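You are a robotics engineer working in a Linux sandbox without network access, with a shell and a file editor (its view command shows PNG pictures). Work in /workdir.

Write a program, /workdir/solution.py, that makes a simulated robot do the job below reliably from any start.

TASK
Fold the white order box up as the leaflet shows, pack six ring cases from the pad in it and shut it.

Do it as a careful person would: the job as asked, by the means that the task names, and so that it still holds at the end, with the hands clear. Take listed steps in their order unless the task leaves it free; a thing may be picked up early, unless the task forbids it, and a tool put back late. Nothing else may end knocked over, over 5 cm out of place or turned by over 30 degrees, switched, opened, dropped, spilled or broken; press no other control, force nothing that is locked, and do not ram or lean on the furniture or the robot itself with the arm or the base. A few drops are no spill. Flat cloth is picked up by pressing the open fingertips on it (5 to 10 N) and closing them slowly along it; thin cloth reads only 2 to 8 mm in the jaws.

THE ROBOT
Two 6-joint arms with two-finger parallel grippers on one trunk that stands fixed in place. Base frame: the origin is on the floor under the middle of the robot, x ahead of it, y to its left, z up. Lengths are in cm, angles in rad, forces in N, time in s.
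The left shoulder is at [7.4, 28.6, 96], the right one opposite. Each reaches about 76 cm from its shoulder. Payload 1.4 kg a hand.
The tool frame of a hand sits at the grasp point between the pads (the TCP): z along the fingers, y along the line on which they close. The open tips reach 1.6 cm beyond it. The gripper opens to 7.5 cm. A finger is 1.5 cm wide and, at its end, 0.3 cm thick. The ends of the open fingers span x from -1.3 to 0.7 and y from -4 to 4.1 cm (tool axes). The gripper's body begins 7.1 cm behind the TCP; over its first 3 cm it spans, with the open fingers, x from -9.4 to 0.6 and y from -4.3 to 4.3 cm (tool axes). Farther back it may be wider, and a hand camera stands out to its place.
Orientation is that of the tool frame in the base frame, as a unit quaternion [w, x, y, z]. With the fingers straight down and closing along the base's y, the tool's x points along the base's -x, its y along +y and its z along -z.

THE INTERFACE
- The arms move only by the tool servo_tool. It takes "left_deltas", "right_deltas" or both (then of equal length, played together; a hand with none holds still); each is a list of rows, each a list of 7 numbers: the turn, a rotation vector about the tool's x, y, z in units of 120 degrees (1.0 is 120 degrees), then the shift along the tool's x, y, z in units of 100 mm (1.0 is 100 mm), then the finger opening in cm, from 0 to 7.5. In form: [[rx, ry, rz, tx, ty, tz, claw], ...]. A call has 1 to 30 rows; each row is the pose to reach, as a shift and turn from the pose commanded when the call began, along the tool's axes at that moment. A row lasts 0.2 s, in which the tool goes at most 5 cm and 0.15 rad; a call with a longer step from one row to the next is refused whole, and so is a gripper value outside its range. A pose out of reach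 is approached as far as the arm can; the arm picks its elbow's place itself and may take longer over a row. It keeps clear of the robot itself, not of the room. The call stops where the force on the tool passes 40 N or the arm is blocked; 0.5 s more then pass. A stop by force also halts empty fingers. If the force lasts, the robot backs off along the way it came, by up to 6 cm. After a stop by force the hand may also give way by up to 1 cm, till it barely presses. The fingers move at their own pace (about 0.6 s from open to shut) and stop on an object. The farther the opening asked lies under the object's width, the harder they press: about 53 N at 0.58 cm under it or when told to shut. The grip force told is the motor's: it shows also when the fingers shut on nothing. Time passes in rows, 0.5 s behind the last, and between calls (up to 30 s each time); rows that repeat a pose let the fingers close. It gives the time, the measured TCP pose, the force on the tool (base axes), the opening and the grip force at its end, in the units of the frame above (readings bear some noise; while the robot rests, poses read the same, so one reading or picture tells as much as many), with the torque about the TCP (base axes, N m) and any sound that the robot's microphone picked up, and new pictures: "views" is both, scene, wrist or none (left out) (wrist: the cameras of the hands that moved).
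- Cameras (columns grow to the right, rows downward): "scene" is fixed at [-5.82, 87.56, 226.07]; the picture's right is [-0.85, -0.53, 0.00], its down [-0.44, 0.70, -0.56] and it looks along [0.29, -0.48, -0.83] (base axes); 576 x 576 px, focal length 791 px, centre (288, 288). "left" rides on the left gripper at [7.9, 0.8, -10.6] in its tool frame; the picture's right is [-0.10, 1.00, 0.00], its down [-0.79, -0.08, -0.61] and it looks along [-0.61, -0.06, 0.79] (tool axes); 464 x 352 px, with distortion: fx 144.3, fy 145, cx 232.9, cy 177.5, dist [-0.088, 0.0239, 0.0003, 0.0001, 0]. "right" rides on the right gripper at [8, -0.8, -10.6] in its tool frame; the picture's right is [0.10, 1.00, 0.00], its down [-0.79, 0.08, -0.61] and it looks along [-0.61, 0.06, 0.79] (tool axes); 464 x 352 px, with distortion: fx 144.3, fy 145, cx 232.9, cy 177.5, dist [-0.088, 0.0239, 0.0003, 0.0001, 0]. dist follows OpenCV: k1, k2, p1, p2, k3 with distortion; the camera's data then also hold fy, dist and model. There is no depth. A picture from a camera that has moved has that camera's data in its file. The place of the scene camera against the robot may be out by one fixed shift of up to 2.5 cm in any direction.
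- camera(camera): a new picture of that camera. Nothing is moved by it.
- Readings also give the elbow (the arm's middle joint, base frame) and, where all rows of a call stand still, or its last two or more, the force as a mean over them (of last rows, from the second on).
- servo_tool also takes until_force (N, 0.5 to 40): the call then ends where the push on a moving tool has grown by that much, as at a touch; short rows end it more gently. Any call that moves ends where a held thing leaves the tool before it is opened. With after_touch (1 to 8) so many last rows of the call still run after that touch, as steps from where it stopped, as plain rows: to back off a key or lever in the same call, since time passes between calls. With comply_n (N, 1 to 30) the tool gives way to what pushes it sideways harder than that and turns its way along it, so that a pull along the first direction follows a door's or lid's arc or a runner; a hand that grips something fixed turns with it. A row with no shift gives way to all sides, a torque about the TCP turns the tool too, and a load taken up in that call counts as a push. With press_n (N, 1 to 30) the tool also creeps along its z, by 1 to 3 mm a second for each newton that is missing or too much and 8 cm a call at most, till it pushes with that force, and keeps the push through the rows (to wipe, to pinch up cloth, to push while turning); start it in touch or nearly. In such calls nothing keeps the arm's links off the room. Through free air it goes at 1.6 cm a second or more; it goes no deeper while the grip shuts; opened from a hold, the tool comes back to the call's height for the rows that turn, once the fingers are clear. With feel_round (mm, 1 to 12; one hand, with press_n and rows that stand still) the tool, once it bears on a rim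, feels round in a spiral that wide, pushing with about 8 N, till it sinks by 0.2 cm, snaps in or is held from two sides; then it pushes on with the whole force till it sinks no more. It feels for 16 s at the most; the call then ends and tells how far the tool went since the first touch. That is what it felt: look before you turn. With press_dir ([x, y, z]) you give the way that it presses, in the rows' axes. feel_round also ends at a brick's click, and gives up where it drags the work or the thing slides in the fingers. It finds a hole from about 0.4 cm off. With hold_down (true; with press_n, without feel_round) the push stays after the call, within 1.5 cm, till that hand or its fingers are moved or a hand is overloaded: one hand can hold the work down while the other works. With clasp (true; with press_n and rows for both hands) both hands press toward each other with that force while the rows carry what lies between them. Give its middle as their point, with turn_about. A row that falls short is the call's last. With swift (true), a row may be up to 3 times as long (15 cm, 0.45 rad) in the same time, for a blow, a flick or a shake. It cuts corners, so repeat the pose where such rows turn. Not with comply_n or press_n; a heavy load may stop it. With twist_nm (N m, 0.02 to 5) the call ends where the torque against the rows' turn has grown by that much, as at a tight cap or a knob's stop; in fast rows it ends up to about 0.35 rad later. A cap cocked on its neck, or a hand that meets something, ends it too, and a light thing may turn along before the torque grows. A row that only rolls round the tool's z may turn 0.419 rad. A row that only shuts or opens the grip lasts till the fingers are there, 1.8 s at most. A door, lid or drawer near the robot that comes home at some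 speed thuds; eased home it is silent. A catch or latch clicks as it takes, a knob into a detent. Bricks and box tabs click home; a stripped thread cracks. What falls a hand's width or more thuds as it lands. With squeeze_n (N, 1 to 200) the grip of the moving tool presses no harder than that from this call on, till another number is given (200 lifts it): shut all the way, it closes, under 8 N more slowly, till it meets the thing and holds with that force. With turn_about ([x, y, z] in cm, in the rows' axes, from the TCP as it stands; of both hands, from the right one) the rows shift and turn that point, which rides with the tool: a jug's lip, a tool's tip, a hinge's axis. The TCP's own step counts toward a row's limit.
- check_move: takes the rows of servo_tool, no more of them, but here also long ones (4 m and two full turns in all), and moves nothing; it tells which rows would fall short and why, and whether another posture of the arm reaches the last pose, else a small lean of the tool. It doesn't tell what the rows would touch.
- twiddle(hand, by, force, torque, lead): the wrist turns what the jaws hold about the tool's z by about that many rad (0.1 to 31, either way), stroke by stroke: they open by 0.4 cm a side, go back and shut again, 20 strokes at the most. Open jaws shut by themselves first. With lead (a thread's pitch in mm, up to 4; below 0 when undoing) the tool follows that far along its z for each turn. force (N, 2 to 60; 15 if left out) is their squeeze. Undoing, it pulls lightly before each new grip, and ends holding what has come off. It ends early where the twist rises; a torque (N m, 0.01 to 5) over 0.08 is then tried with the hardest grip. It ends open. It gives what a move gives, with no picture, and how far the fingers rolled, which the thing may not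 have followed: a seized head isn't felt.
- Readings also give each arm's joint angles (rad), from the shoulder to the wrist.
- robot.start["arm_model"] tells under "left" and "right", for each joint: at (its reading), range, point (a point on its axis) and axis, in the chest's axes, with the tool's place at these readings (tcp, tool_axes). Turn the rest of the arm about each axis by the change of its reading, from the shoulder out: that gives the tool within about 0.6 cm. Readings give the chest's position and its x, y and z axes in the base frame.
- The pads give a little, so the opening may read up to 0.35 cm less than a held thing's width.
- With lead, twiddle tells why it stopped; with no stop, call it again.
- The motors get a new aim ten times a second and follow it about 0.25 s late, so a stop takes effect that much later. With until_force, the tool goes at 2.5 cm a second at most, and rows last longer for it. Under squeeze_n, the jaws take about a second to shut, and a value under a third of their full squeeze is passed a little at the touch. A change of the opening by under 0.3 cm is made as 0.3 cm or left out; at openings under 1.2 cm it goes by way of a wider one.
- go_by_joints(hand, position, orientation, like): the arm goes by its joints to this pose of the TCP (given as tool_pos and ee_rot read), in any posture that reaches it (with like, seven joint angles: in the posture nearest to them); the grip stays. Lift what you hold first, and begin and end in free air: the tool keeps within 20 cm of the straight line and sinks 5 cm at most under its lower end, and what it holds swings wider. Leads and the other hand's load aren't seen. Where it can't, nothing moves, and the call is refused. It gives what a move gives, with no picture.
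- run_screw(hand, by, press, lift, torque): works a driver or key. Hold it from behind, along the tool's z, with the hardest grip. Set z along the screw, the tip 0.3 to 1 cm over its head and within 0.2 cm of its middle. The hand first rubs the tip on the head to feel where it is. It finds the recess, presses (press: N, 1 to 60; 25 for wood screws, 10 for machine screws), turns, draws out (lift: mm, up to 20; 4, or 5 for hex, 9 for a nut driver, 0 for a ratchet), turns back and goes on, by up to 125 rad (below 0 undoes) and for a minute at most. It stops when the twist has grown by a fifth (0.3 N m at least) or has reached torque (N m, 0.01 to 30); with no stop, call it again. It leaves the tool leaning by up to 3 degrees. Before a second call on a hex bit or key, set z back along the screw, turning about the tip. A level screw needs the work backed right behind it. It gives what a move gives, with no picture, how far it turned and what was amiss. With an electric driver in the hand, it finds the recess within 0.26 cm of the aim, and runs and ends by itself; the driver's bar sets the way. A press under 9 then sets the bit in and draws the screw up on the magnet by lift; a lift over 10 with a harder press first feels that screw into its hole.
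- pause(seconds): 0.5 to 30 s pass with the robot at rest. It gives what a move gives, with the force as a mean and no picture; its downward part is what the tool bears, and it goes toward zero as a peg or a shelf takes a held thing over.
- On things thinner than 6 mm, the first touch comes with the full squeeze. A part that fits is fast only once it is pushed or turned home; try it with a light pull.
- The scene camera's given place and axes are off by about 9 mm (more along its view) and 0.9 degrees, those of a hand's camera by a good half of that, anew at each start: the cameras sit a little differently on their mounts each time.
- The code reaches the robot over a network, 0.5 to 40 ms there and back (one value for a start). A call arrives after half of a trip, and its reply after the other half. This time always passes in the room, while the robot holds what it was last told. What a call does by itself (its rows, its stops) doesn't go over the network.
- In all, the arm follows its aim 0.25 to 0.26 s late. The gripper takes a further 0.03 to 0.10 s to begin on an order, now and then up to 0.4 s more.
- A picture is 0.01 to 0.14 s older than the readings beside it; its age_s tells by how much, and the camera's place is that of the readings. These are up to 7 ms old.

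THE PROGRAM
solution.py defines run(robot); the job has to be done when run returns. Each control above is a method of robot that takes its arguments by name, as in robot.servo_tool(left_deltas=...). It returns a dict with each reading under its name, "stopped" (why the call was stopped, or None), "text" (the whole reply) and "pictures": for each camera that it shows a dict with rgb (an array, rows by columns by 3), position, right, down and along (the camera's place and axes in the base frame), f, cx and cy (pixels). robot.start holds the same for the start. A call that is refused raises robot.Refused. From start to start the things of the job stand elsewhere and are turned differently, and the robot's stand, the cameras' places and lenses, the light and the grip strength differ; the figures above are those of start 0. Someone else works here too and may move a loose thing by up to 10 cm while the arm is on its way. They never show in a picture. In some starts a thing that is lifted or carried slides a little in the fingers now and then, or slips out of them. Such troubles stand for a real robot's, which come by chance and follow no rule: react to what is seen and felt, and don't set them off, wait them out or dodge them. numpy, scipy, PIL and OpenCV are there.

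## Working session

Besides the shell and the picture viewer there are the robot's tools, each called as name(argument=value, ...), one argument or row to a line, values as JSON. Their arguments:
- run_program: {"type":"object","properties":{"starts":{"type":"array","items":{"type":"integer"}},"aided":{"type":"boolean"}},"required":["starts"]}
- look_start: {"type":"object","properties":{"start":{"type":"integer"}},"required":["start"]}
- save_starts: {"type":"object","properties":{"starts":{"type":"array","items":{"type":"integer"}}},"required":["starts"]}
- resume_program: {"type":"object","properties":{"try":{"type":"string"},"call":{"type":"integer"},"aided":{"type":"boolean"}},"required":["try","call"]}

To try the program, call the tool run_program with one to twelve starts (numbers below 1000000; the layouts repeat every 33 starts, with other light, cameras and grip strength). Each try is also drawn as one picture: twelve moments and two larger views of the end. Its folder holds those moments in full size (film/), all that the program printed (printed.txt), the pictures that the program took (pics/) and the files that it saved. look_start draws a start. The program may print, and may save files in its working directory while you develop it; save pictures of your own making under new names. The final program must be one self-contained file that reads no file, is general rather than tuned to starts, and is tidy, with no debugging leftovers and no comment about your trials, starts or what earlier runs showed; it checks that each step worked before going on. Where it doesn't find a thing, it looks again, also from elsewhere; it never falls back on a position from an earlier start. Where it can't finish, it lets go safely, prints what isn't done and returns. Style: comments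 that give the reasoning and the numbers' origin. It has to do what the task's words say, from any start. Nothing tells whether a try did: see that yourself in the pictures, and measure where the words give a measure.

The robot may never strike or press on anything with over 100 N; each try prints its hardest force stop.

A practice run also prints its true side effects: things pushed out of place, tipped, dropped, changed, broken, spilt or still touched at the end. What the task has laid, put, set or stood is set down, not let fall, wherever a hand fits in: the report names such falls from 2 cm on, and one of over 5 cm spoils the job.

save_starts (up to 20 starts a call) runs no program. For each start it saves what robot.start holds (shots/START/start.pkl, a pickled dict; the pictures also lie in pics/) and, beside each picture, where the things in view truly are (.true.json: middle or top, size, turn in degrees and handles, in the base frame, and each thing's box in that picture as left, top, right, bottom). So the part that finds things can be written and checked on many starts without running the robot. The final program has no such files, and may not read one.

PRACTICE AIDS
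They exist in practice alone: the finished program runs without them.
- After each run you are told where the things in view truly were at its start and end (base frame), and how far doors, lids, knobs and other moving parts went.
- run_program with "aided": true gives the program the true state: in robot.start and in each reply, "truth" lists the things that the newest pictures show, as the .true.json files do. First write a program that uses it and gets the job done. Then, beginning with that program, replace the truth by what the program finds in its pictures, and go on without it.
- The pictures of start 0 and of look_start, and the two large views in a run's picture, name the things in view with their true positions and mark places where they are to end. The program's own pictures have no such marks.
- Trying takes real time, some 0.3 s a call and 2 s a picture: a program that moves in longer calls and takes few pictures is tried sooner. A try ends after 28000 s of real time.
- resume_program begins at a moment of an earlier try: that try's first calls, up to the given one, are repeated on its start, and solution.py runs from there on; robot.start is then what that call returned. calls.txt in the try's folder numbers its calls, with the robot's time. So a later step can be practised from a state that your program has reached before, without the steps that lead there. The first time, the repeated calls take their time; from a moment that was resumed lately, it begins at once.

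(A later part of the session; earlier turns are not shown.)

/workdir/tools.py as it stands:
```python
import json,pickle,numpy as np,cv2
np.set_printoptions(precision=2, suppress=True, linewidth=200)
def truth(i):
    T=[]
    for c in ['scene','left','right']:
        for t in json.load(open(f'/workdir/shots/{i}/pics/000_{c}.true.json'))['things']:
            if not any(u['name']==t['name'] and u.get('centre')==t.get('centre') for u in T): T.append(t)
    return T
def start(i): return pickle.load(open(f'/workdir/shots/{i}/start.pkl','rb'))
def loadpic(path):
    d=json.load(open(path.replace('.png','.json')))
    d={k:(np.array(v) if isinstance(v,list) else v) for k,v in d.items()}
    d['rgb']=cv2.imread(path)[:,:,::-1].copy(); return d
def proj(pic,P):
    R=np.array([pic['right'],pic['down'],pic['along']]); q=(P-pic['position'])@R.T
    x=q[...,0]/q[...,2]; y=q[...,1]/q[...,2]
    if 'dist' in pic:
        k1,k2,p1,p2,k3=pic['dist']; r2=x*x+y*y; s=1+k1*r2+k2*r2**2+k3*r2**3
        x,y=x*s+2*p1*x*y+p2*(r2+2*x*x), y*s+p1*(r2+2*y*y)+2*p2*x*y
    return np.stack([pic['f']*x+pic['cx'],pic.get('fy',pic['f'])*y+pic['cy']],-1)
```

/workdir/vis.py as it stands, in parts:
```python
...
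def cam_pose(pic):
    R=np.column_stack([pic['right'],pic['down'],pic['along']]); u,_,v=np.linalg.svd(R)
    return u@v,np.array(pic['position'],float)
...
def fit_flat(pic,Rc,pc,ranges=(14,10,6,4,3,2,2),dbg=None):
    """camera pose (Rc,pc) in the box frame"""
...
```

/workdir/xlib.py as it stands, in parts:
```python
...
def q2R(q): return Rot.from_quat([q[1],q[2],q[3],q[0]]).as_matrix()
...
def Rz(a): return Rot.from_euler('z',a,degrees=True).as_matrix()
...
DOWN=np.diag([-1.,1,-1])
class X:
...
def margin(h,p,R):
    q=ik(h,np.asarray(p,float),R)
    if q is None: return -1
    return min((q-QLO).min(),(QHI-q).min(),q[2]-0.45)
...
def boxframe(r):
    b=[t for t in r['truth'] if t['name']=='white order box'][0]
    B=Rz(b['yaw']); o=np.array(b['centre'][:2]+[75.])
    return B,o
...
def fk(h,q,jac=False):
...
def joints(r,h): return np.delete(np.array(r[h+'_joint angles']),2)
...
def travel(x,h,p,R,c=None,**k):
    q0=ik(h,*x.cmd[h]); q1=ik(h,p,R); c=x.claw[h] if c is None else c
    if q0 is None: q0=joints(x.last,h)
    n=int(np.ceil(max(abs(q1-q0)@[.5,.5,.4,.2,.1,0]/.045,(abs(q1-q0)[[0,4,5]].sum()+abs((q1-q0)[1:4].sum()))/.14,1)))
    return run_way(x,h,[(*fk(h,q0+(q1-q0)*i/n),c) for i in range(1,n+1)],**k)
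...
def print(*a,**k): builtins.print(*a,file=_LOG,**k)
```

```bash
cd /workdir; for r in runs/039*; do echo $r; ls $r; cat $r/log.txt | cut -c1-150; done
```

```text
runs/039_start11
calls.txt
film
film.png
log.txt
pics
printed.txt
solution.py
left front ear -1 1.106287848340475
RES left front ear F 16 da 0 a 0.5 off 0.9 H 0 g 2.2 1.8 ang -0.0 8.0
RES left front ear F 16 da -2 a 0.5 off 0.9 H 0 g 0.0 0.1 ang 0.0 0.1
RES left front ear F 16 da 2 a 0.5 off 0.9 H 0 g 7.9 6.7 ang 0.1 8.7
RES left front ear F 10 da 0 a 0.5 off 0.9 H 2 g 0.2 0.2 ang 1.2 0.1
RES left front ear F 6 da 1 a 0.5 off 0.9 H 2 g 0.3 0.0 ang 0.0 0.0
RES left front ear F 16 da 3 a 0.5 off 0.9 H 2 g 9.2 7.7 ang 0.1 9.0
RES left front ear F 16 da 1 a 0.5 off 0.9 H 2 g 3.8 0.8 ang 1.3 30.0
end t 50.8 u 0.36 z 9.45 al -0.2 w 7.49 Fz -0.7 g 0.0 ang 9.7 moved [0.  0.2]
left back ear 1 0.5717809748364917
RES left back ear F 16 da 0 a 0.5 off 0.9 H 0 g 7.9 7.5 ang 0.4 8.3
RES left back ear F 16 da -2 a 0.5 off 0.9 H 0 g 0.2 0.0 ang 0.0 0.0
RES left back ear F 16 da 2 a 0.5 off 0.9 H 0 g 9.8 9.3 ang 0.0 8.8
RES left back ear F 10 da 0 a 0.5 off 0.9 H 2 g 1.0 0.0 ang 0.1 0.1
RES left back ear F 6 da 1 a 0.5 off 0.9 H 2 g 2.4 2.1 ang 0.0 8.2
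RES left back ear F 16 da 3 a 0.5 off 0.9 H 2 g 11.2 10.4 ang 0.0 8.5
RES left back ear F 16 da 1 a 0.5 off 0.9 H 2 g 8.6 7.9 ang 0.0 29.3
end t 103.8 u 0.41 z 9.90 al 0.7 w 7.49 Fz -0.4 g 0.0 ang 7.8 moved [ 0.1 -0.1]
runs/039_start7
calls.txt
film
film.png
log.txt
pics
printed.txt
solution.py
left front ear -1 0.8028030514275661
RES left front ear F 16 da 0 a 0.5 off 0.9 H 0 g 9.8 8.1 ang -0.0 10.0
RES left front ear F 16 da -2 a 0.5 off 0.9 H 0 g 8.7 7.7 ang 1.3 11.0
RES left front ear F 16 da 2 a 0.5 off 0.9 H 0 g 9.8 8.0 ang 1.3 9.3
RES left front ear F 10 da 0 a 0.5 off 0.9 H 2 g 0.6 0.0 ang 1.1 0.1
RES left front ear F 6 da 1 a 0.5 off 0.9 H 2 g 6.0 4.4 ang 0.0 9.4
RES left front ear F 16 da 3 a 0.5 off 0.9 H 2 g 11.2 10.6 ang 0.1 9.5
RES left front ear F 16 da 1 a 0.5 off 0.9 H 2 g 11.2 4.2 ang 0.8 32.7
end t 50.6 u -0.19 z 9.73 al 0.2 w 7.50 Fz -1.4 g 0.0 ang 11.3 moved [0.  0.1]
left back ear 1 0.8576371037614337
RES left back ear F 16 da 0 a 0.5 off 0.9 H 0 g 1.0 0.0 ang 0.1 0.1
RES left back ear F 16 da -2 a 0.5 off 0.9 H 0 g 0.1 0.1 ang 0.1 0.0
RES left back ear F 16 da 2 a 0.5 off 0.9 H 0 g 6.1 6.3 ang -0.0 8.9
RES left back ear F 10 da 0 a 0.5 off 0.9 H 2 g 1.9 1.8 ang 0.0 7.1
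RES left back ear F 6 da 1 a 0.5 off 0.9 H 2 g 1.4 1.4 ang 0.0 8.3
RES left back ear F 16 da 3 a 0.5 off 0.9 H 2 g 6.0 5.5 ang 0.1 9.0
RES left back ear F 16 da 1 a 0.5 off 0.9 H 2 g 3.0 2.0 ang 0.0 28.8
end t 101.7 u -0.09 z 9.60 al -0.0 w 7.50 Fz -2.3 g 0.1 ang 7.5 moved [0. 0.]
```

```bash
cd /workdir
cat > exp16.py <<'EOF'
def run(robot):
    x=X(robot); B,o=boxframe(robot.start); rng=np.random.default_rng(1); data=[]
    for h in('left','right'):
        n=0
        for it in range(400):
            if h=='left': p=o+B@[rng.uniform(-16,8),rng.uniform(-10,15),rng.uniform(6,20)]; yaw=rng.uniform(-100,100)
            else: p=np.array([rng.uniform(30,45),rng.uniform(-15,5),rng.uniform(86,98)]); yaw=rng.uniform(10,130)
            R=Rot.from_rotvec(np.radians([*rng.uniform(-25,25,2),0])).as_matrix()@Rz(yaw)@DOWN
            if margin(h,p,R)<.15 or p[0]<32: continue
            cam=p+R@[8,0,-10.6]; d=R@[-.61,0,.79]; hit=B.T@(cam+d*(75-cam[2])/d[2]-o)
            if d[2]>-.4 or abs(hit[0])>12 or not -14<hit[1]<22: continue
            r=travel(x,h,p,R,[7.5,4,0][n%3],views='wrist')
            data.append((h,{k:v for k,v in r.items() if k!='text'})); n+=1
            if n==(14 if h=='left' else 10): break
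        travel(x,h,np.array([25,42 if h=='left' else -30,100.]),DOWN)
    pickle.dump(data,open('data.pkl','wb'))
EOF
cat xlib.py steps.py exp16.py > solution.py
```

```text
(no output)
```

run_program(
  starts=[0,6,13,23,11],
  aided=true,
)

```text
start 0: the program ran to its end; ended at 89 s after 26 calls; force stops 0; side effects: none; picture: runs/040_start0/film.png
truly, at the start (base frame, cm): white order box middle [51.7, 14.9, 75.1], turned 22.0 degrees; ring case middle [52.5, -34.9, 76.9], turned 126.0 degrees; white order box inside top [51.6, 15.0, 75.3], turned 22.0 degrees; ring case middle [59.1, -29.5, 76.9], turned 134.0 degrees; ring case middle [65.6, -24.1, 76.9], turned 132.0 degrees; ring case middle [60.5, -17.9, 76.9], turned 125.0 degrees; ring case middle [47.4, -28.7, 76.9], turned 133.0 degrees; ring case middle [54.0, -23.3, 76.9], turned 130.0 degrees; white order box left side middle [40.0, 10.2, 75.1], turned to 0.0 degrees (shut 90.0, open 0.0); white order box left back ear middle [36.0, 20.0, 75.1], turned to 0.0 degrees (shut 90.0, open 0.0); white order box left front ear middle [44.0, 0.2, 75.1], turned to -0.0 degrees (shut 90.0, open 0.0); white order box left lid wing middle [33.1, 30.1, 75.1], turned to 0.0 degrees (shut 90.0, open 0.0); white order box front wall middle [55.6, 5.0, 75.1], turned to -0.0 degrees (shut 90.0, open 0.0); white order box back wall middle [47.7, 24.7, 75.1], turned to -0.0 degrees (shut 90.0, open 0.0); pink mould half middle [47.5, -45.0, 75.8], turned -84.0 degrees; white order box wall top middle [56.7, 2.4, 75.1], turned to 0.0 degrees (shut 90.0, open 0.0)
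truly, at the end (base frame, cm): white order box middle [51.7, 14.9, 75.1], turned 22.0 degrees; ring case middle [52.5, -34.9, 76.9], turned 126.0 degrees; white order box inside top [51.6, 15.0, 75.3], turned 22.0 degrees; ring case middle [59.1, -29.5, 76.9], turned 134.0 degrees; ring case middle [65.6, -24.1, 76.9], turned 132.0 degrees; ring case middle [60.5, -17.9, 76.9], turned 125.0 degrees; ring case middle [47.4, -28.7, 76.9], turned 133.0 degrees; ring case middle [54.0, -23.3, 76.9], turned 130.0 degrees; white order box left lid wing middle [33.1, 30.1, 75.1], turned to 0.0 degrees (shut 90.0, open 0.0); white order box lid flap middle [40.3, 43.1, 75.1], turned to 0.0 degrees (shut 90.0, open 0.0); white order box lid middle [43.9, 34.1, 75.1], turned to -0.0 degrees (shut 90.0, open 0.0); white order box left back ear middle [36.0, 20.0, 75.1], turned to 0.0 degrees (shut 90.0, open 0.0); pink mould half middle [47.5, -45.0, 75.8], turned -84.0 degrees; white order box back wall middle [47.7, 24.7, 75.1], turned to -0.0 degrees (shut 90.0, open 0.0); white order box right lid wing middle [54.5, 38.7, 75.1], turned to 0.0 degrees (shut 90.0, open 0.0); pad middle [56.5, -26.4, 75.3], turned 129.0 degrees
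truly, parts that move: white order box left side turns from 90 (shut) to 0 (open) degrees: 0 at the start, 0 to 0 on the way, 0 at the end; white order box left back ear turns from 90 (shut) to 0 (open) degrees: 0 at the start, 0 to 0 on the way, 0 at the end; white order box left front ear turns from 90 (shut) to 0 (open) degrees: -0 at the start, -0 to -0 on the way, -0 at the end; white order box left lid wing turns from 90 (shut) to 0 (open) degrees: 0 at the start, 0 to 0 on the way, 0 at the end; white order box front wall turns from 90 (shut) to 0 (open) degrees: -0 at the start, -0 to -0 on the way, -0 at the end; white order box back wall turns from 90 (shut) to 0 (open) degrees: -0 at the start, -0 to -0 on the way, -0 at the end; white order box wall top turns from 90 (shut) to 0 (open) degrees: 0 at the start, 0 to 0 on the way, 0 at the end; white order box lid turns from 90 (shut) to 0 (open) degrees: -0 at the start, -0 to -0 on the way, -0 at the end

start 6: the program ran to its end; ended at 93 s after 26 calls; force stops 0; side effects: none; picture: runs/040_start6/film.png
truly, at the start (base frame, cm): white order box middle [43.8, 23.0, 75.1], turned -12.0 degrees; ring case middle [35.3, -8.8, 76.9], turned 77.0 degrees; white order box inside top [43.8, 23.2, 75.3], turned -12.0 degrees; ring case middle [36.6, -0.9, 76.9], turned 84.0 degrees; ring case middle [45.0, -2.3, 76.9], turned 81.0 degrees; ring case middle [52.0, -11.6, 76.9], turned 83.0 degrees; ring case middle [53.3, -3.7, 76.9], turned 76.0 degrees; ring case middle [43.6, -10.2, 76.9], turned 85.0 degrees; locating pin middle [28.0, -58.5, 76.6], turned -90.0 degrees; mould clamp middle [40.5, -45.0, 78.8], turned -90.0 degrees; spacer middle [32.2, -59.5, 76.7],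 turned -90.0 degrees; thumb nut middle [36.7, -59.5, 77.0], turned -90.0 degrees; pink mould half middle [32.5, -30.0, 75.8], turned -84.0 degrees; locating pin middle [28.0, -62.5, 76.6], turned -90.0 degrees; white order box left front ear middle [29.3, 15.0, 75.1], turned to -0.0 degrees (shut 90.0, open 0.0); fittings board middle [32.5, -62.5, 75.6], turned -90.0 degrees
truly, at the end (base frame, cm): white order box middle [43.8, 23.0, 75.1], turned -12.0 degrees; ring case middle [35.3, -8.8, 76.9], turned 77.0 degrees; white order box inside top [43.8, 23.2, 75.3], turned -12.0 degrees; ring case middle [36.6, -0.9, 76.9], turned 84.0 degrees; ring case middle [45.0, -2.3, 76.9], turned 81.0 degrees; ring case middle [52.0, -11.6, 76.9], turned 83.0 degrees; ring case middle [53.3, -3.7, 76.9], turned 76.0 degrees; ring case middle [43.6, -10.2, 76.9], turned 85.0 degrees; pink mould half middle [32.5, -30.0, 75.8], turned -84.0 degrees; white order box left back ear middle [33.5, 35.9, 75.1], turned to 0.0 degrees (shut 90.0, open 0.0); white order box left lid wing middle [36.6, 45.9, 75.1], turned to 0.0 degrees (shut 90.0, open 0.0); white order box left side middle [31.4, 25.5, 75.1], turned to 0.0 degrees (shut 90.0, open 0.0); yellow mould half middle [45.5, -30.0, 75.8], turned -95.0 degrees; mould clamp middle [40.5, -45.0, 78.8], turned -90.0 degrees; white order box back wall middle [45.9, 33.4, 75.1], turned to -0.0 degrees (shut 90.0, open 0.0); white order box lid middle [47.9, 43.3, 75.1], turned to -0.0 degrees (shut 90.0, open 0.0)
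truly, parts that move: white order box left front ear turns from 90 (shut) to 0 (open) degrees: -0 at the start, -0 to -0 on the way, -0 at the end; white order box back wall turns from 90 (shut) to 0 (open) degrees: -0 at the start, -0 to -0 on the way, -0 at the end; white order box lid turns from 90 (shut) to 0 (open) degrees: -0 at the start, -0 to -0 on the way, -0 at the end; white order box left back ear turns from 90 (shut) to 0 (open) degrees: 0 at the start, 0 to 0 on the way, 0 at the end; white order box left lid wing turns from 90 (shut) to 0 (open) degrees: 0 at the start, 0 to 0 on the way, 0 at the end; white order box lid flap turns from 90 (shut) to 0 (open) degrees: 0 at the start, 0 to 0 on the way, 0 at the end; white order box right lid wing turns from 90 (shut) to 0 (open) degrees: 0 at the start, 0 to 0 on the way, 0 at the end; white order box right back ear turns from 90 (shut) to 0 (open) degrees: 0 at the start, 0 to 0 on the way, 0 at the end

start 13: the program ran to its end; ended at 89 s after 26 calls; force stops 0; side effects: none; picture: runs/040_start13/film.png
truly, at the start (base frame, cm): white order box middle [49.3, 8.0, 75.1], turned 1.0 degrees; ring case middle [46.1, -35.4, 76.9], turned 171.0 degrees; white order box inside top [49.3, 8.2, 75.3], turned 1.0 degrees; ring case middle [55.8, -28.9, 76.9], turned 172.0 degrees; ring case middle [49.9, -18.8, 76.9], turned 163.0 degrees; ring case middle [48.0, -27.1, 76.9], turned 168.0 degrees; ring case middle [57.7, -20.6, 76.9], turned 170.0 degrees; ring case middle [53.9, -37.2, 76.9], turned 164.0 degrees; white order box left side middle [36.7, 7.8, 75.1], turned to 0.0 degrees (shut 90.0, open 0.0); white order box left front ear middle [36.9, -3.0, 75.1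], turned to -0.0 degrees (shut 90.0, open 0.0); white order box left back ear middle [36.5, 18.4, 75.1], turned to 0.0 degrees (shut 90.0, open 0.0); white order box front wall middle [49.5, -2.6, 75.1], turned to -0.0 degrees (shut 90.0, open 0.0); white order box wall top middle [49.6, -5.4, 75.1], turned to 0.0 degrees (shut 90.0, open 0.0); white order box inner wall middle [49.6, -8.1, 75.1], turned to 0.0 degrees (shut 90.0, open 0.0); pad middle [51.9, -28.0, 75.3], turned 167.0 degrees; white order box back wall middle [49.1, 18.6, 75.1], turned to -0.0 degrees (shut 90.0, open 0.0)
truly, at the end (base frame, cm): white order box middle [49.3, 8.0, 75.1], turned 1.0 degrees; ring case middle [46.1, -35.4, 76.9], turned 171.0 degrees; white order box inside top [49.3, 8.2, 75.3], turned 1.0 degrees; ring case middle [55.8, -28.9, 76.9], turned 172.0 degrees; ring case middle [49.9, -18.8, 76.9], turned 163.0 degrees; ring case middle [48.0, -27.1, 76.9], turned 168.0 degrees; ring case middle [57.7, -20.6, 76.9], turned 170.0 degrees; ring case middle [53.9, -37.2, 76.9], turned 164.0 degrees; white order box left lid wing middle [37.3, 28.8, 75.1], turned to 0.0 degrees (shut 90.0, open 0.0); white order box lid flap middle [48.7, 38.4, 75.1], turned to 0.0 degrees (shut 90.0, open 0.0); pink mould half middle [42.5, -50.0, 75.8], turned -84.0 degrees; pad middle [51.9, -28.0, 75.3], turned 167.0 degrees; white order box left back ear middle [36.5, 18.4, 75.1], turned to 0.0 degrees (shut 90.0, open 0.0); white order box lid middle [48.9, 28.7, 75.1], turned to -0.0 degrees (shut 90.0, open 0.0); perforated flask middle [55.5, 57.0, 82.5], turned -90.0 degrees; white order box left front ear middle [36.9, -3.0, 75.1], turned to -0.0 degrees (shut 90.0, open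 0.0)
truly, parts that move: white order box left side turns from 90 (shut) to 0 (open) degrees: 0 at the start, 0 to 0 on the way, 0 at the end; white order box left front ear turns from 90 (shut) to 0 (open) degrees: -0 at the start, -0 to -0 on the way, -0 at the end; white order box left back ear turns from 90 (shut) to 0 (open) degrees: 0 at the start, 0 to 0 on the way, 0 at the end; white order box front wall turns from 90 (shut) to 0 (open) degrees: -0 at the start, -0 to -0 on the way, -0 at the end; white order box wall top turns from 90 (shut) to 0 (open) degrees: 0 at the start, 0 to 0 on the way, 0 at the end; white order box inner wall turns from 90 (shut) to 0 (open) degrees: 0 at the start, 0 to 0 on the way, 0 at the end; white order box back wall turns from 90 (shut) to 0 (open) degrees: -0 at the start, -0 to -0 on the way, -0 at the end; white order box lid turns from 90 (shut) to 0 (open) degrees: -0 at the start, -0 to -0 on the way, -0 at the end

start 23: the program ran to its end; ended at 99 s after 26 calls; force stops 0; side effects: none; picture: runs/040_start23/film.png
truly, at the start (base frame, cm): white order box middle [42.6, 5.2, 75.1], turned 20.0 degrees; ring case middle [45.8, -19.2, 76.9], turned -169.0 degrees; white order box inside top [42.6, 5.3, 75.3], turned 20.0 degrees; ring case middle [53.5, -17.1, 76.9], turned -162.0 degrees; ring case middle [58.1, -33.4, 76.9], turned -168.0 degrees; ring case middle [50.4, -35.6, 76.9], turned -161.0 degrees; ring case middle [48.1, -27.4, 76.9], turned -164.0 degrees; ring case middle [55.8, -25.2, 76.9], turned -160.0 degrees; white order box left side middle [30.8, 0.8, 75.1], turned to 0.0 degrees (shut 90.0, open 0.0); white order box left front ear middle [34.6, -9.3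, 75.1], turned to -0.0 degrees (shut 90.0, open 0.0); white order box left back ear middle [27.1, 10.7, 75.1], turned to 0.0 degrees (shut 90.0, open 0.0); white order box front wall middle [46.3, -4.8, 75.1], turned to -0.0 degrees (shut 90.0, open 0.0); white order box back wall middle [38.9, 15.1, 75.1], turned to -0.0 degrees (shut 90.0, open 0.0); white order box wall top middle [47.3, -7.4, 75.1], turned to 0.0 degrees (shut 90.0, open 0.0); pad middle [52.0, -26.3, 75.3], turned -165.0 degrees; white order box left lid wing middle [24.4, 20.8, 75.1], turned to 0.0 degrees (shut 90.0, open 0.0)
truly, at the end (base frame, cm): white order box middle [42.6, 5.2, 75.1], turned 20.0 degrees; ring case middle [45.8, -19.2, 76.9], turned -169.0 degrees; white order box inside top [42.6, 5.3, 75.3], turned 20.0 degrees; ring case middle [53.5, -17.1, 76.9], turned -162.0 degrees; ring case middle [58.1, -33.4, 76.9], turned -168.0 degrees; ring case middle [50.4, -35.6, 76.9], turned -161.0 degrees; ring case middle [48.1, -27.4, 76.9], turned -164.0 degrees; ring case middle [55.8, -25.2, 76.9], turned -160.0 degrees; white order box lid flap middle [32.0, 33.6, 75.1], turned to 0.0 degrees (shut 90.0, open 0.0); white order box lid middle [35.4, 24.6, 75.1], turned to -0.0 degrees (shut 90.0, open 0.0); white order box left lid wing middle [24.4, 20.8, 75.1], turned to 0.0 degrees (shut 90.0, open 0.0); white order box left front ear middle [34.6, -9.3, 75.1], turned to -0.0 degrees (shut 90.0, open 0.0); perforated flask middle [50.5, 57.0, 82.5], turned -90.0 degrees; pink mould half middle [37.5, -50.0, 75.8], turned -84.0 degrees; white order box right lid wing middle [46.1, 28.9, 75.1], turned to 0.0 degrees (shut 90.0, open 0.0); pad middle [52.0, -26.3, 75.3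], turned -165.0 degrees
truly, parts that move: white order box left side turns from 90 (shut) to 0 (open) degrees: 0 at the start, 0 to 0 on the way, 0 at the end; white order box left front ear turns from 90 (shut) to 0 (open) degrees: -0 at the start, -0 to -0 on the way, -0 at the end; white order box left back ear turns from 90 (shut) to 0 (open) degrees: 0 at the start, 0 to 0 on the way, 0 at the end; white order box front wall turns from 90 (shut) to 0 (open) degrees: -0 at the start, -0 to -0 on the way, -0 at the end; white order box back wall turns from 90 (shut) to 0 (open) degrees: -0 at the start, -0 to -0 on the way, -0 at the end; white order box wall top turns from 90 (shut) to 0 (open) degrees: 0 at the start, 0 to 0 on the way, 0 at the end; white order box left lid wing turns from 90 (shut) to 0 (open) degrees: 0 at the start, 0 to 0 on the way, 0 at the end; white order box lid turns from 90 (shut) to 0 (open) degrees: -0 at the start, -0 to -0 on the way, -0 at the end

start 11: the program ran to its end; ended at 88 s after 26 calls; force stops 0; side effects: none; picture: runs/040_start11/film.png
truly, at the start (base frame, cm): white order box middle [46.7, 11.7, 75.1], turned 11.0 degrees; ring case middle [47.0, -24.7, 76.9], turned -17.0 degrees; white order box inside top [46.6, 11.8, 75.3], turned 11.0 degrees; ring case middle [44.4, -32.8, 76.9], turned -22.0 degrees; ring case middle [49.6, -16.6, 76.9], turned -14.0 degrees; ring case middle [42.0, -14.2, 76.9], turned -21.0 degrees; ring case middle [36.8, -30.4, 76.9], turned -15.0 degrees; ring case middle [39.4, -22.3, 76.9], turned -13.0 degrees; white order box left front ear middle [36.4, -1.3, 75.1], turned to -0.0 degrees (shut 90.0, open 0.0); white order box left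 side middle [34.3, 9.2, 75.1], turned to 0.0 degrees (shut 90.0, open 0.0); white order box left back ear middle [32.2, 19.6, 75.1], turned to 0.0 degrees (shut 90.0, open 0.0); white order box front wall middle [48.7, 1.3, 75.1], turned to -0.0 degrees (shut 90.0, open 0.0); white order box wall top middle [49.3, -1.5, 75.1], turned to 0.0 degrees (shut 90.0, open 0.0); white order box inner wall middle [49.8, -4.2, 75.1], turned to 0.0 degrees (shut 90.0, open 0.0); pad middle [43.2, -23.5, 75.3], turned -18.0 degrees; white order box back wall middle [44.6, 22.1, 75.1], turned to -0.0 degrees (shut 90.0, open 0.0)
truly, at the end (base frame, cm): white order box middle [46.7, 11.7, 75.1], turned 11.0 degrees; ring case middle [47.0, -24.7, 76.9], turned -17.0 degrees; white order box inside top [46.6, 11.8, 75.3], turned 11.0 degrees; ring case middle [44.4, -32.8, 76.9], turned -22.0 degrees; ring case middle [49.6, -16.6, 76.9], turned -14.0 degrees; ring case middle [42.0, -14.2, 76.9], turned -21.0 degrees; ring case middle [36.8, -30.4, 76.9], turned -15.0 degrees; ring case middle [39.4, -22.3, 76.9], turned -13.0 degrees; white order box left lid wing middle [31.2, 30.0, 75.1], turned to 0.0 degrees (shut 90.0, open 0.0); white order box lid flap middle [40.7, 41.5, 75.1], turned to 0.0 degrees (shut 90.0, open 0.0); pad middle [43.2, -23.5, 75.3], turned -18.0 degrees; white order box lid middle [42.6, 32.0, 75.1], turned to -0.0 degrees (shut 90.0, open 0.0); pink mould half middle [42.5, -45.0, 75.8], turned -84.0 degrees; white order box left back ear middle [32.2, 19.6, 75.1], turned to 0.0 degrees (shut 90.0, open 0.0); white order box back wall middle [44.6, 22.1, 75.1], turned to -0.0 degrees (shut 90.0, open 0.0); white order box right lid wing middle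 [53.9, 34.6, 75.1], turned to 0.0 degrees (shut 90.0, open 0.0)
truly, parts that move: white order box left front ear turns from 90 (shut) to 0 (open) degrees: -0 at the start, -0 to -0 on the way, -0 at the end; white order box left side turns from 90 (shut) to 0 (open) degrees: 0 at the start, 0 to 0 on the way, 0 at the end; white order box left back ear turns from 90 (shut) to 0 (open) degrees: 0 at the start, 0 to 0 on the way, 0 at the end; white order box front wall turns from 90 (shut) to 0 (open) degrees: -0 at the start, -0 to -0 on the way, -0 at the end; white order box wall top turns from 90 (shut) to 0 (open) degrees: 0 at the start, 0 to 0 on the way, 0 at the end; white order box inner wall turns from 90 (shut) to 0 (open) degrees: 0 at the start, 0 to 0 on the way, 0 at the end; white order box back wall turns from 90 (shut) to 0 (open) degrees: -0 at the start, -0 to -0 on the way, -0 at the end; white order box lid turns from 90 (shut) to 0 (open) degrees: -0 at the start, -0 to -0 on the way, -0 at the end
```

```bash
cd /workdir; for r in runs/040*; do echo $r; ls $r; cat $r/log.txt | cut -c1-150; done; cat t5.py
```

```text
runs/040_start0
calls.txt
data.pkl
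film
film.png
log.txt
pics
printed.txt
solution.py
runs/040_start11
calls.txt
data.pkl
film
film.png
log.txt
pics
printed.txt
solution.py
runs/040_start13
calls.txt
data.pkl
film
film.png
log.txt
pics
printed.txt
solution.py
runs/040_start23
calls.txt
data.pkl
film
film.png
log.txt
pics
printed.txt
solution.py
runs/040_start6
calls.txt
data.pkl
film
film.png
log.txt
pics
printed.txt
solution.py
from tools import *
from vis import *
import glob,sys
b=[t for t in truth(7) if t['name']=='white order box'][0]
B=Rot.from_euler('z',b['yaw'],degrees=True).as_matrix(); o=np.array(b['centre'][:2]+[75.])
for f in sorted(glob.glob('runs/021_start7/pics/*left.png'))[:3]:
    pic=loadpic(f); R,p=cam_pose(pic)
    Rc,pc,res,n,_=fit_flat(pic,B.T@R,B.T@(p-o))
    print(f,res,n,'rot err (box axes)',np.degrees(Rot.from_matrix(Rc@(B.T@R).T).as_rotvec()),'pos',pc-B.T@(p-o))
```

```bash
cd /workdir
cat > t7.py <<'EOF'
from tools import *
from vis import *
import glob,sys,pickle
src=open('xlib.py').read().split('import builtins')[0]; exec(src)
from scipy.optimize import least_squares
out={}
for s in (0,6,13,23,11):
    D=pickle.load(open(f'runs/040_start{s}/data.pkl','rb'))
    b=[t for t in truth(s) if t['name']=='white order box'][0]
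    B=Rz(b['yaw']); o=np.array(b['centre'][:2]+[75.]); L=[]
    for h,r in D:
        pic=r['pictures'][h]; R,p=cam_pose(pic)
        Rc,pc,res,n,_=fit_flat(pic,B.T@R,B.T@(p-o),ranges=(22,16,12,8,6,4,3,2,2))
        q=joints(r,h); pt,Rt=np.array(r[h+'_tool_pos']),q2R(r[h+'_ee_rot']); pf,Rf=fk(h,q)
        L.append((h,q,pt,Rt,R,p,B@Rc,B@pc+o,res,n))
        if s in(0,): print(h[0],q,'res %.2f'%res,n,'rot',np.degrees(Rot.from_matrix(B@Rc@R.T).as_rotvec()),'pos',B@pc+o-p,'fk',pf-pt)
    out[s]=L
pickle.dump(out,open('tmp/cal.pkl','wb'))
EOF
python3 t7.py
```

```text
l [-0.09  0.48  1.87  0.72  1.41  1.47] res 0.17 118 rot [-0.37  5.38 -1.52] pos [ 0.79 -0.47  0.26] fk [ 0.04 -0.    0.02]
l [ 0.12  0.47  1.78  0.76  1.27 -0.01] res 0.13 163 rot [ 0.87  4.86 -1.03] pos [0.8  0.59 0.87] fk [ 0.02  0.01 -0.04]
l [0.06 0.49 1.62 1.28 1.28 1.02] res 0.18 233 rot [ 0.01  4.65 -1.39] pos [ 1.34 -0.03  0.86] fk [0.01 0.03 0.01]
l [0.13 0.26 1.84 0.98 1.28 1.75] res 0.15 215 rot [ 0.89  5.18 -1.45] pos [ 1.05 -0.16 -0.25] fk [ 0.04  0.02 -0.01]
l [0.39 0.41 1.78 0.95 1.71 1.19] res 0.15 233 rot [ 2.24  5.42 -1.14] pos [0.73 0.45 0.43] fk [ 0.   -0.02 -0.03]
l [ 0.17  0.57  1.35  1.1   1.55 -0.3 ] res 0.13 198 rot [ 1.03  5.22 -1.52] pos [0.83 0.37 0.82] fk [ 0.05 -0.05  0.02]
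l [ 0.55  0.84  1.15  1.12  1.4  -0.09] res 0.14 129 rot [ 3.01  4.35 -1.35] pos [1.43 1.18 0.83] fk [-0.01 -0.04 -0.03]
l [0.19 0.72 1.51 0.55 1.39 0.18] res 0.16 138 rot [ 1.66  5.49 -1.75] pos [0.54 0.83 0.48] fk [-0.01 -0.02  0.01]
l [0.13 0.39 1.91 0.56 1.62 1.05] res 0.18 192 rot [ 1.19  5.77 -1.58] pos [0.23 0.04 0.1 ] fk [-0.03  0.01 -0.  ]
l [ 0.29  0.26  1.81  1.02  1.71 -0.19] res 0.15 190 rot [ 1.52  5.24 -1.21] pos [1.09 0.42 0.85] fk [ 0.03 -0.   -0.03]
l [0.51 0.86 1.3  1.01 2.02 0.49] res 0.16 210 rot [ 2.89  5.59 -1.19] pos [1.   0.89 1.04] fk [ 0.04 -0.03  0.01]
l [0.06 0.8  1.44 0.71 1.17 1.51] res 0.17 205 rot [ 0.71  5.28 -1.58] pos [ 0.91 -0.05 -0.14] fk [ 0.01 -0.01 -0.01]
l [0.2  0.65 1.65 0.8  1.46 0.03] res 0.18 135 rot [ 0.98  5.27 -1.09] pos [1.09 0.68 1.1 ] fk [ 0.01  0.02 -0.05]
l [0.13 0.27 1.91 1.06 1.58 1.08] res 0.18 154 rot [ 0.59  5.09 -1.78] pos [ 0.78 -0.03  0.59] fk [ 0.02  0.02 -0.04]
r [ 0.76  0.41  1.58  0.58  1.58 -1.18] res 0.18 249 rot [ 0.06  2.92 -1.98] pos [-0.09 -0.33 -0.92] fk [ 0.   -0.01  0.01]
r [ 0.74  0.01  2.    0.76  1.76 -0.85] res 0.15 153 rot [ 0.56  2.4  -2.08] pos [-0.   -0.04 -0.64] fk [-0.02 -0.02 -0.05]
r [0.95 0.93 0.99 1.36 2.11 0.01] res 0.15 203 rot [ 0.29  1.01 -3.62] pos [ 0.87 -0.16 -0.81] fk [0.02 0.01 0.01]
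r [ 0.83  0.42  1.51  0.81  1.55 -0.52] res 0.14 242 rot [-0.26  2.79 -2.08] pos [ 0.13 -0.15 -0.46] fk [-0.02  0.03  0.04]
r [0.76 0.8  1.17 0.96 1.5  0.24] res 0.16 216 rot [-0.11  2.62 -2.49] pos [ 0.92 -0.34 -0.19] fk [ 0.01 -0.   -0.04]
r [ 0.59  0.48  1.37  1.23  1.42 -0.25] res 0.15 202 rot [ 0.15  2.37 -3.05] pos [ 0.4   0.13 -0.28] fk [ 0.01 -0.01  0.03]
r [ 0.86  0.41  1.68  0.7   1.68 -0.6 ] res 0.16 250 rot [-0.08  2.7  -2.51] pos [ 0.3  -0.31 -0.68] fk [ 0.02 -0.01  0.01]
r [0.45 0.94 0.89 1.36 1.16 0.06] res 0.18 188 rot [ 0.3   2.57 -2.82] pos [ 1.09 -0.17 -0.14] fk [-0.    0.01 -0.04]
r [ 0.65  0.32  1.71  0.93  1.72 -0.67] res 0.11 95 rot [ 0.48  1.86 -3.36] pos [ 0.03  0.2  -0.79] fk [-0.01 -0.02 -0.01]
r [ 0.81  0.45  1.59  0.68  1.49 -0.4 ] res 0.17 232 rot [-0.3   2.85 -2.21] pos [ 0.4  -0.36 -0.41] fk [ 0.01 -0.06 -0.05]
```

```bash
cd /workdir; cat > t8.py <<'EOF'
import pickle,sys
src=open('xlib.py').read().split('import builtins')[0]; exec(src)
from scipy.optimize import least_squares
out=pickle.load(open('tmp/cal.pkl','rb'))
def grav(h,q):
    # rough gravity moments (unit weights) about each joint
    p,R,J=fk(h,q,True)
    def tq(pt,upto):
        t=J.T@np.r_[[0,0,-1.],np.cross(pt-p,[0,0,-1.])]; t[upto:]=0; return t
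    return tq(p+R@[-3,0,-11],6)/100
for mode in(0,1):
  for s,L in out.items():
    for h in('left','right'):
        D=[d for d in L if d[0]==h and d[8]<.3]
        def res(x,full=False):
            o=[]
            for _,q,pt,Rt,R,p,Rm,pm,_,_ in D:
                p0,R0=fk(h,q); dq=x[:6].copy()
                if mode: dq=dq+x[15:21]*grav(h,q)
                p1,R1=fk(h,q+dq)
                pt2=pt+p1-p0; Rt2=R1@R0.T@Rt
                Rc=Rt2@Rot.from_rotvec(x[6:9]).as_matrix()@Rt.T@R; pc=pt2+Rt2@(Rt.T@(p-pt)+x[9:12])
                Bz=Rz(np.degrees(x[12])); c=np.array([45,15,75.])
                o.append(np.r_[np.degrees(Rot.from_matrix(Rc@(Bz@Rm).T).as_rotvec()),pc-(Bz@(pm-c)+c+[x[13],x[14],0])])
            o=np.array(o)
            if full: return o
            return np.r_[(o/[.3,.3,.3,.15,.15,.15]).ravel(),x[:6]/.06,x[6:9]/.012,x[9:12]/.5,x[12]/.006,x[13:15]/.05,x[15:]/.3]
        x=least_squares(res,np.zeros(21)).x
        print(mode,s,h[0],len(D),'dq',np.degrees(x[:6]).round(1),'mount',np.degrees(x[6:9]).round(1),x[9:12].round(1),'rms',np.sqrt((res(x,True)**2).mean(0)),x[15:] if mode else '')
EOF
python3 t8.py
```

```text
0 0 l 14 dq [-0.5  4.1 -6.7  8.   0.1 -1.8] mount [-0.1 -0.   0. ] [0.2 0.2 0.2] rms [0.13 0.27 0.24 0.32 0.3  0.36] 
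0 0 r 10 dq [-1.5  0.4  0.8  0.4 -1.2  1.8] mount [-0.2  0.2  0.1] [-0.8 -0.   0.1] rms [0.17 0.21 0.32 0.1  0.13 0.08] 
0 6 l 13 dq [-1.1 -1.8  4.2 -6.3 -2.1  3.3] mount [ 0.3 -0.6  0.1] [-0.  -0.3 -0.8] rms [1.55 0.88 0.61 0.5  0.27 1.1 ] 
0 6 r 10 dq [ 1.  -1.2  1.8 -2.1  1.  -1.6] mount [-0.3 -0.3 -0. ] [ 0.3 -0.1 -0.8] rms [0.23 0.24 0.24 0.18 0.11 0.16] 
0 13 l 14 dq [ 1.1 -3.1  4.9 -6.4  0.9 -1.4] mount [-0.7 -0.2  0.4] [ 0.1 -0.8 -0.3] rms [0.61 2.19 0.45 0.95 0.14 0.25] 
0 13 r 10 dq [-0.   0.8 -0.8  1.9  2.2 -0.3] mount [-0.2 -0.5 -0. ] [-0.2  0.  -0.5] rms [0.19 0.26 0.31 0.14 0.16 0.16] 
0 23 l 14 dq [ 1.4 -2.8  4.6 -7.   0.1 -3. ] mount [-0.1  0.2  0.1] [ 0.4 -0.  -1.4] rms [0.18 0.27 0.17 0.33 0.22 0.25] 
0 23 r 10 dq [-1.   1.3 -1.5  2.7 -0.9 -3.9] mount [-0.3 -0.1 -0.3] [ 0.5  0.3 -0.2] rms [0.21 0.13 0.19 0.14 0.13 0.14] 
0 11 l 14 dq [-0.1  0.5 -0.4  0.3  0.2 -0.1] mount [-0.2  0.2  0.1] [-0.  -0.1  0.9] rms [0.24 0.23 0.21 0.11 0.13 0.06] 
0 11 r 10 dq [-0.2 -0.4  1.  -0.6  0.3  0. ] mount [ 0.2 -0.2 -0.1] [ 0.4  0.1 -0.6] rms [0.23 0.22 0.2  0.11 0.09 0.19] 
1 0 l 14 dq [-0.5  6.3 -7.4  8.3  0.1 -1.9] mount [-0.   0.1  0. ] [0.2 0.2 0.3] rms [0.18 0.34 0.25 0.29 0.29 0.27] [-0.   -0.1   0.02  0.34  0.09 -0.02]
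1 0 r 10 dq [-1.5  0.4  0.2  0.5 -1.7  1.7] mount [0.3 0.3 0.1] [-0.7 -0.1  0.1] rms [0.08 0.12 0.29 0.1  0.12 0.09] [-0.    0.    0.02  0.19  0.02  0.02]
1 6 l 13 dq [-1.  -1.4  1.6 -6.5 -2.1  3.4] mount [ 0.1 -0.8  0. ] [-0.  -0.3 -0.9] rms [1.53 0.94 0.6  0.48 0.27 1.08] [ 0.   -0.01  0.21 -0.35 -0.21  0.14]
1 6 r 10 dq [ 1.  -2.   0.6 -1.9  1.2 -1.6] mount [-0.4 -0.3 -0. ] [ 0.2 -0.1 -0.8] rms [0.23 0.22 0.23 0.17 0.11 0.15] [ 0.    0.04  0.09 -0.2   0.06  0.14]
1 13 l 14 dq [ 1.  -2.8  4.4 -6.5  0.5 -1.4] mount [-0.9 -0.   0.4] [ 0.1 -0.8 -0.3] rms [0.61 2.14 0.43 0.95 0.14 0.28] [-0.   -0.02  0.04 -0.06  0.45  0.17]
1 13 r 10 dq [-0.   1.2 -0.2  2.   1.9 -0.4] mount [ 0.1 -0.4 -0. ] [-0.1  0.  -0.5] rms [0.17 0.22 0.3  0.15 0.16 0.16] [ 0.   -0.02 -0.05  0.19 -0.01  0.15]
1 23 l 14 dq [ 1.3 -5.4  5.6 -6.7  0.  -3.1] mount [-0.2  0.3  0.1] [ 0.3  0.  -1.2] rms [0.18 0.28 0.16 0.32 0.24 0.15] [ 0.    0.1  -0.08  0.1   0.11  0.11]
1 23 r 10 dq [-1.   1.6 -3.   2.8 -1.  -4. ] mount [-0.1  0.1 -0.3] [ 0.6  0.3 -0.2] rms [0.12 0.15 0.18 0.13 0.13 0.12] [-0.   -0.02  0.08  0.09  0.14  0.09]
1 11 l 14 dq [-0.1  0.2 -1.   0.5  0.1 -0.1] mount [-0.3  0.2  0.1] [-0.  -0.1  1. ] rms [0.24 0.13 0.21 0.08 0.13 0.06] [0.   0.01 0.04 0.12 0.04 0.07]
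1 11 r 10 dq [-0.3 -0.6  2.3 -0.6  0.  -0.1] mount [ 0.4 -0.1 -0.1] [ 0.4  0.1 -0.5] rms [0.15 0.19 0.18 0.11 0.1  0.18] [-0.    0.01 -0.1   0.23  0.06  0.07]
```

```bash
cd /workdir; cat > t8.py <<'EOF'
import pickle,sys
src=open('xlib.py').read().split('import builtins')[0]; exec(src)
from scipy.optimize import least_squares
out=pickle.load(open('tmp/cal.pkl','rb'))
def axes(h,q):
    return fk(h,q,True)[2]
for mode in(2,3):
  for s,L in out.items():
    for h in('left','right'):
        D=[d for d in L if d[0]==h and d[8]<.22 and d[9]>80]
        def res(x,full=False):
            o=[]
            for _,q,pt,Rt,R,p,Rm,pm,_,_ in D:
                J=axes(h,q); az=q[0]*(1 if h=='right' else -1); A=Rz(np.degrees(az))
                dq=np.array([x[0],0,0,x[1],x[2],x[3]])
                p0,R0=fk(h,q); p1,R1=fk(h,q+dq)
                Rt2=R1@R0.T@Rt
                pt2=pt+A@x[15:18]+(J[:3]@x[18:24] if mode==3 else 0)
                Rc=Rt2@Rot.from_rotvec(x[6:9]).as_matrix()@Rt.T@R; pc=pt2+Rt2@(Rt.T@(p-pt)+x[9:12])
                Bz=Rz(np.degrees(x[12])); c=np.array([45,15,75.])
                o.append(np.r_[np.degrees(Rot.from_matrix(Rc@(Bz@Rm).T).as_rotvec()),pc-(Bz@(pm-c)+c+[x[13],x[14],0])])
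            o=np.array(o)
            if full: return o
            return np.r_[(o/[.3,.3,.3,.15,.15,.15]).ravel(),x[:6]/.06,x[6:9]/.012,x[9:12]/.5,x[12]/.006,x[13:15]/.05,x[15:18]/.7,x[18:]/.01]
        x=least_squares(res,np.zeros(24),loss='soft_l1').x
        print(mode,s,h[0],len(D),'dq',np.degrees(x[:4]).round(1),'mount',np.degrees(x[6:9]).round(1),x[9:12].round(1),'rms',np.sqrt((res(x,True)**2).mean(0)),x[15:18],np.degrees(x[18:]).round(1) if mode==3 else '')
EOF
python3 t8.py
```

```text
2 0 l 14 dq [ 0.3  5.6 -0.  -1.6] mount [-0.1 -0.1  0. ] [ 0.5  0.3 -0.1] rms [0.11 0.26 0.24 0.17 0.4  0.31] [ 0.23  0.35 -0.02] 
2 0 r 10 dq [-0.7  1.5 -1.   2.3] mount [-0.4  0.2  0. ] [-0.7  0.3  0.1] rms [0.19 0.18 0.34 0.15 0.23 0.13] [-0.4  -0.97 -0.6 ] 
2 6 l 11 dq [-0.6 -4.  -2.4  4.2] mount [-0.1 -0.4  0. ] [-0.1 -0.7 -0.8] rms [0.18 0.33 0.14 0.2  0.28 0.53] [ 0.14  0.02 -0.61] 
2 6 r 10 dq [-0.5 -1.3  0.6 -2.6] mount [-0.2 -0.3 -0. ] [ 0.2 -0.3 -1. ] rms [0.2  0.19 0.23 0.17 0.12 0.18] [ 0.03  0.59 -0.09] 
2 13 l 14 dq [ 0.2 -4.9  1.7 -1.1] mount [ 0.1 -0.   0.1] [-0.3 -0.4 -0.2] rms [0.51 2.37 0.46 1.01 0.27 0.45] [-0.09 -0.88  0.09] 
2 13 r 10 dq [ 0.4  2.   2.1 -0.3] mount [-0.2 -0.6  0. ] [-0.  -0.1 -0.6] rms [0.18 0.26 0.31 0.13 0.18 0.14] [-0.31 -0.65 -0.17] 
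2 23 l 14 dq [ 0.2 -5.2  0.  -3.9] mount [-0.1  0.2  0. ] [ 0.2  0.3 -1.6] rms [0.14 0.15 0.16 0.21 0.3  0.52] [ 0.33 -0.98 -0.18] 
2 23 r 10 dq [-0.4  2.5 -1.  -3.8] mount [-0.2 -0.1 -0.1] [ 0.6  0.1 -0.1] rms [0.22 0.13 0.19 0.12 0.12 0.2 ] [-0.3  -0.49 -0.07] 
2 11 l 14 dq [0.2 0.4 0.1 0. ] mount [-0.2  0.2  0. ] [-0.  -0.1  0.8] rms [0.24 0.23 0.21 0.09 0.15 0.05] [ 0.09  0.09 -0.21] 
2 11 r 10 dq [-0.1  0.1  0.4  0.2] mount [ 0.2 -0.3 -0. ] [ 0.4  0.1 -0.7] rms [0.23 0.18 0.22 0.12 0.09 0.18] [-0.23 -0.26 -0.24] 
3 0 l 14 dq [ 0.   5.6  0.  -1.6] mount [-0.1 -0.1  0. ] [ 0.4  0.3 -0.1] rms [0.11 0.26 0.24 0.17 0.37 0.13] [ 1.43 -0.02  0.22] [-0.5  0.2  0.5  2.4  0.  -0. ]
3 0 r 10 dq [-0.9  1.5 -1.   2.2] mount [-0.4  0.1  0. ] [-0.8  0.2  0.1] rms [0.19 0.18 0.34 0.1  0.15 0.08] [-0.08 -0.2  -0.15] [-1.2  0.3  0.6  0.4 -0.9  0. ]
3 6 l 11 dq [-0.6 -4.  -2.5  4.2] mount [-0.1 -0.4  0. ] [-0.  -0.7 -0.8] rms [0.18 0.33 0.14 0.21 0.25 0.14] [-1.3   0.56 -0.55] [-0.1  0.2 -0.7 -3.  -2.   0. ]
3 6 r 10 dq [-0.5 -1.3  0.6 -2.6] mount [-0.2 -0.3 -0. ] [ 0.2 -0.3 -0.9] rms [0.2  0.19 0.23 0.17 0.12 0.17] [-0.04  0.69 -0.22] [ 0.  -0.2 -0.  -0.1  0.4 -0. ]
3 13 l 14 dq [ 0.6 -4.8  1.7 -1. ] mount [ 0.1 -0.   0.1] [-0.2 -0.5 -0.5] rms [0.52 2.37 0.46 0.94 0.22 0.18] [-1.73 -0.09 -0.44] [ 1.3 -0.4 -0.3 -4.   0.6  0. ]
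3 13 r 10 dq [ 0.4  2.   2.2 -0.4] mount [-0.2 -0.6  0. ] [-0.  -0.1 -0.6] rms [0.18 0.25 0.31 0.12 0.16 0.11] [ 0.03 -0.34  0.01] [-0.4  0.1  0.3  0.4  0.1 -0. ]
3 23 l 14 dq [ 0.5 -5.2  0.1 -3.8] mount [-0.1  0.3  0. ] [ 0.2  0.3 -1.7] rms [0.14 0.15 0.16 0.11 0.26 0.07] [-1.71 -0.24 -0.22] [ 1.   0.1 -0.2 -5.  -0.3 -0. ]
3 23 r 10 dq [-0.5  2.5 -0.9 -3.9] mount [-0.2 -0.1 -0.1] [ 0.6  0.1 -0.1] rms [0.21 0.12 0.19 0.11 0.11 0.12] [ 0.23 -0.31  0.11] [-0.4 -0.1  0.6  0.7 -0.5  0. ]
3 11 l 14 dq [0.2 0.4 0.1 0.1] mount [-0.2  0.2  0. ] [-0.  -0.1  0.8] rms [0.24 0.23 0.21 0.09 0.15 0.05] [ 0.13  0.13 -0.16] [ 0.1  0.1  0.   0.1 -0.   0. ]
3 11 r 10 dq [-0.2  0.1  0.3  0. ] mount [ 0.2 -0.3 -0. ] [ 0.4  0.1 -0.6] rms [0.23 0.19 0.22 0.09 0.09 0.14] [-0.33  0.01 -0.52] [-0.5 -0.4 -0.  -0.2 -0.4  0. ]
```

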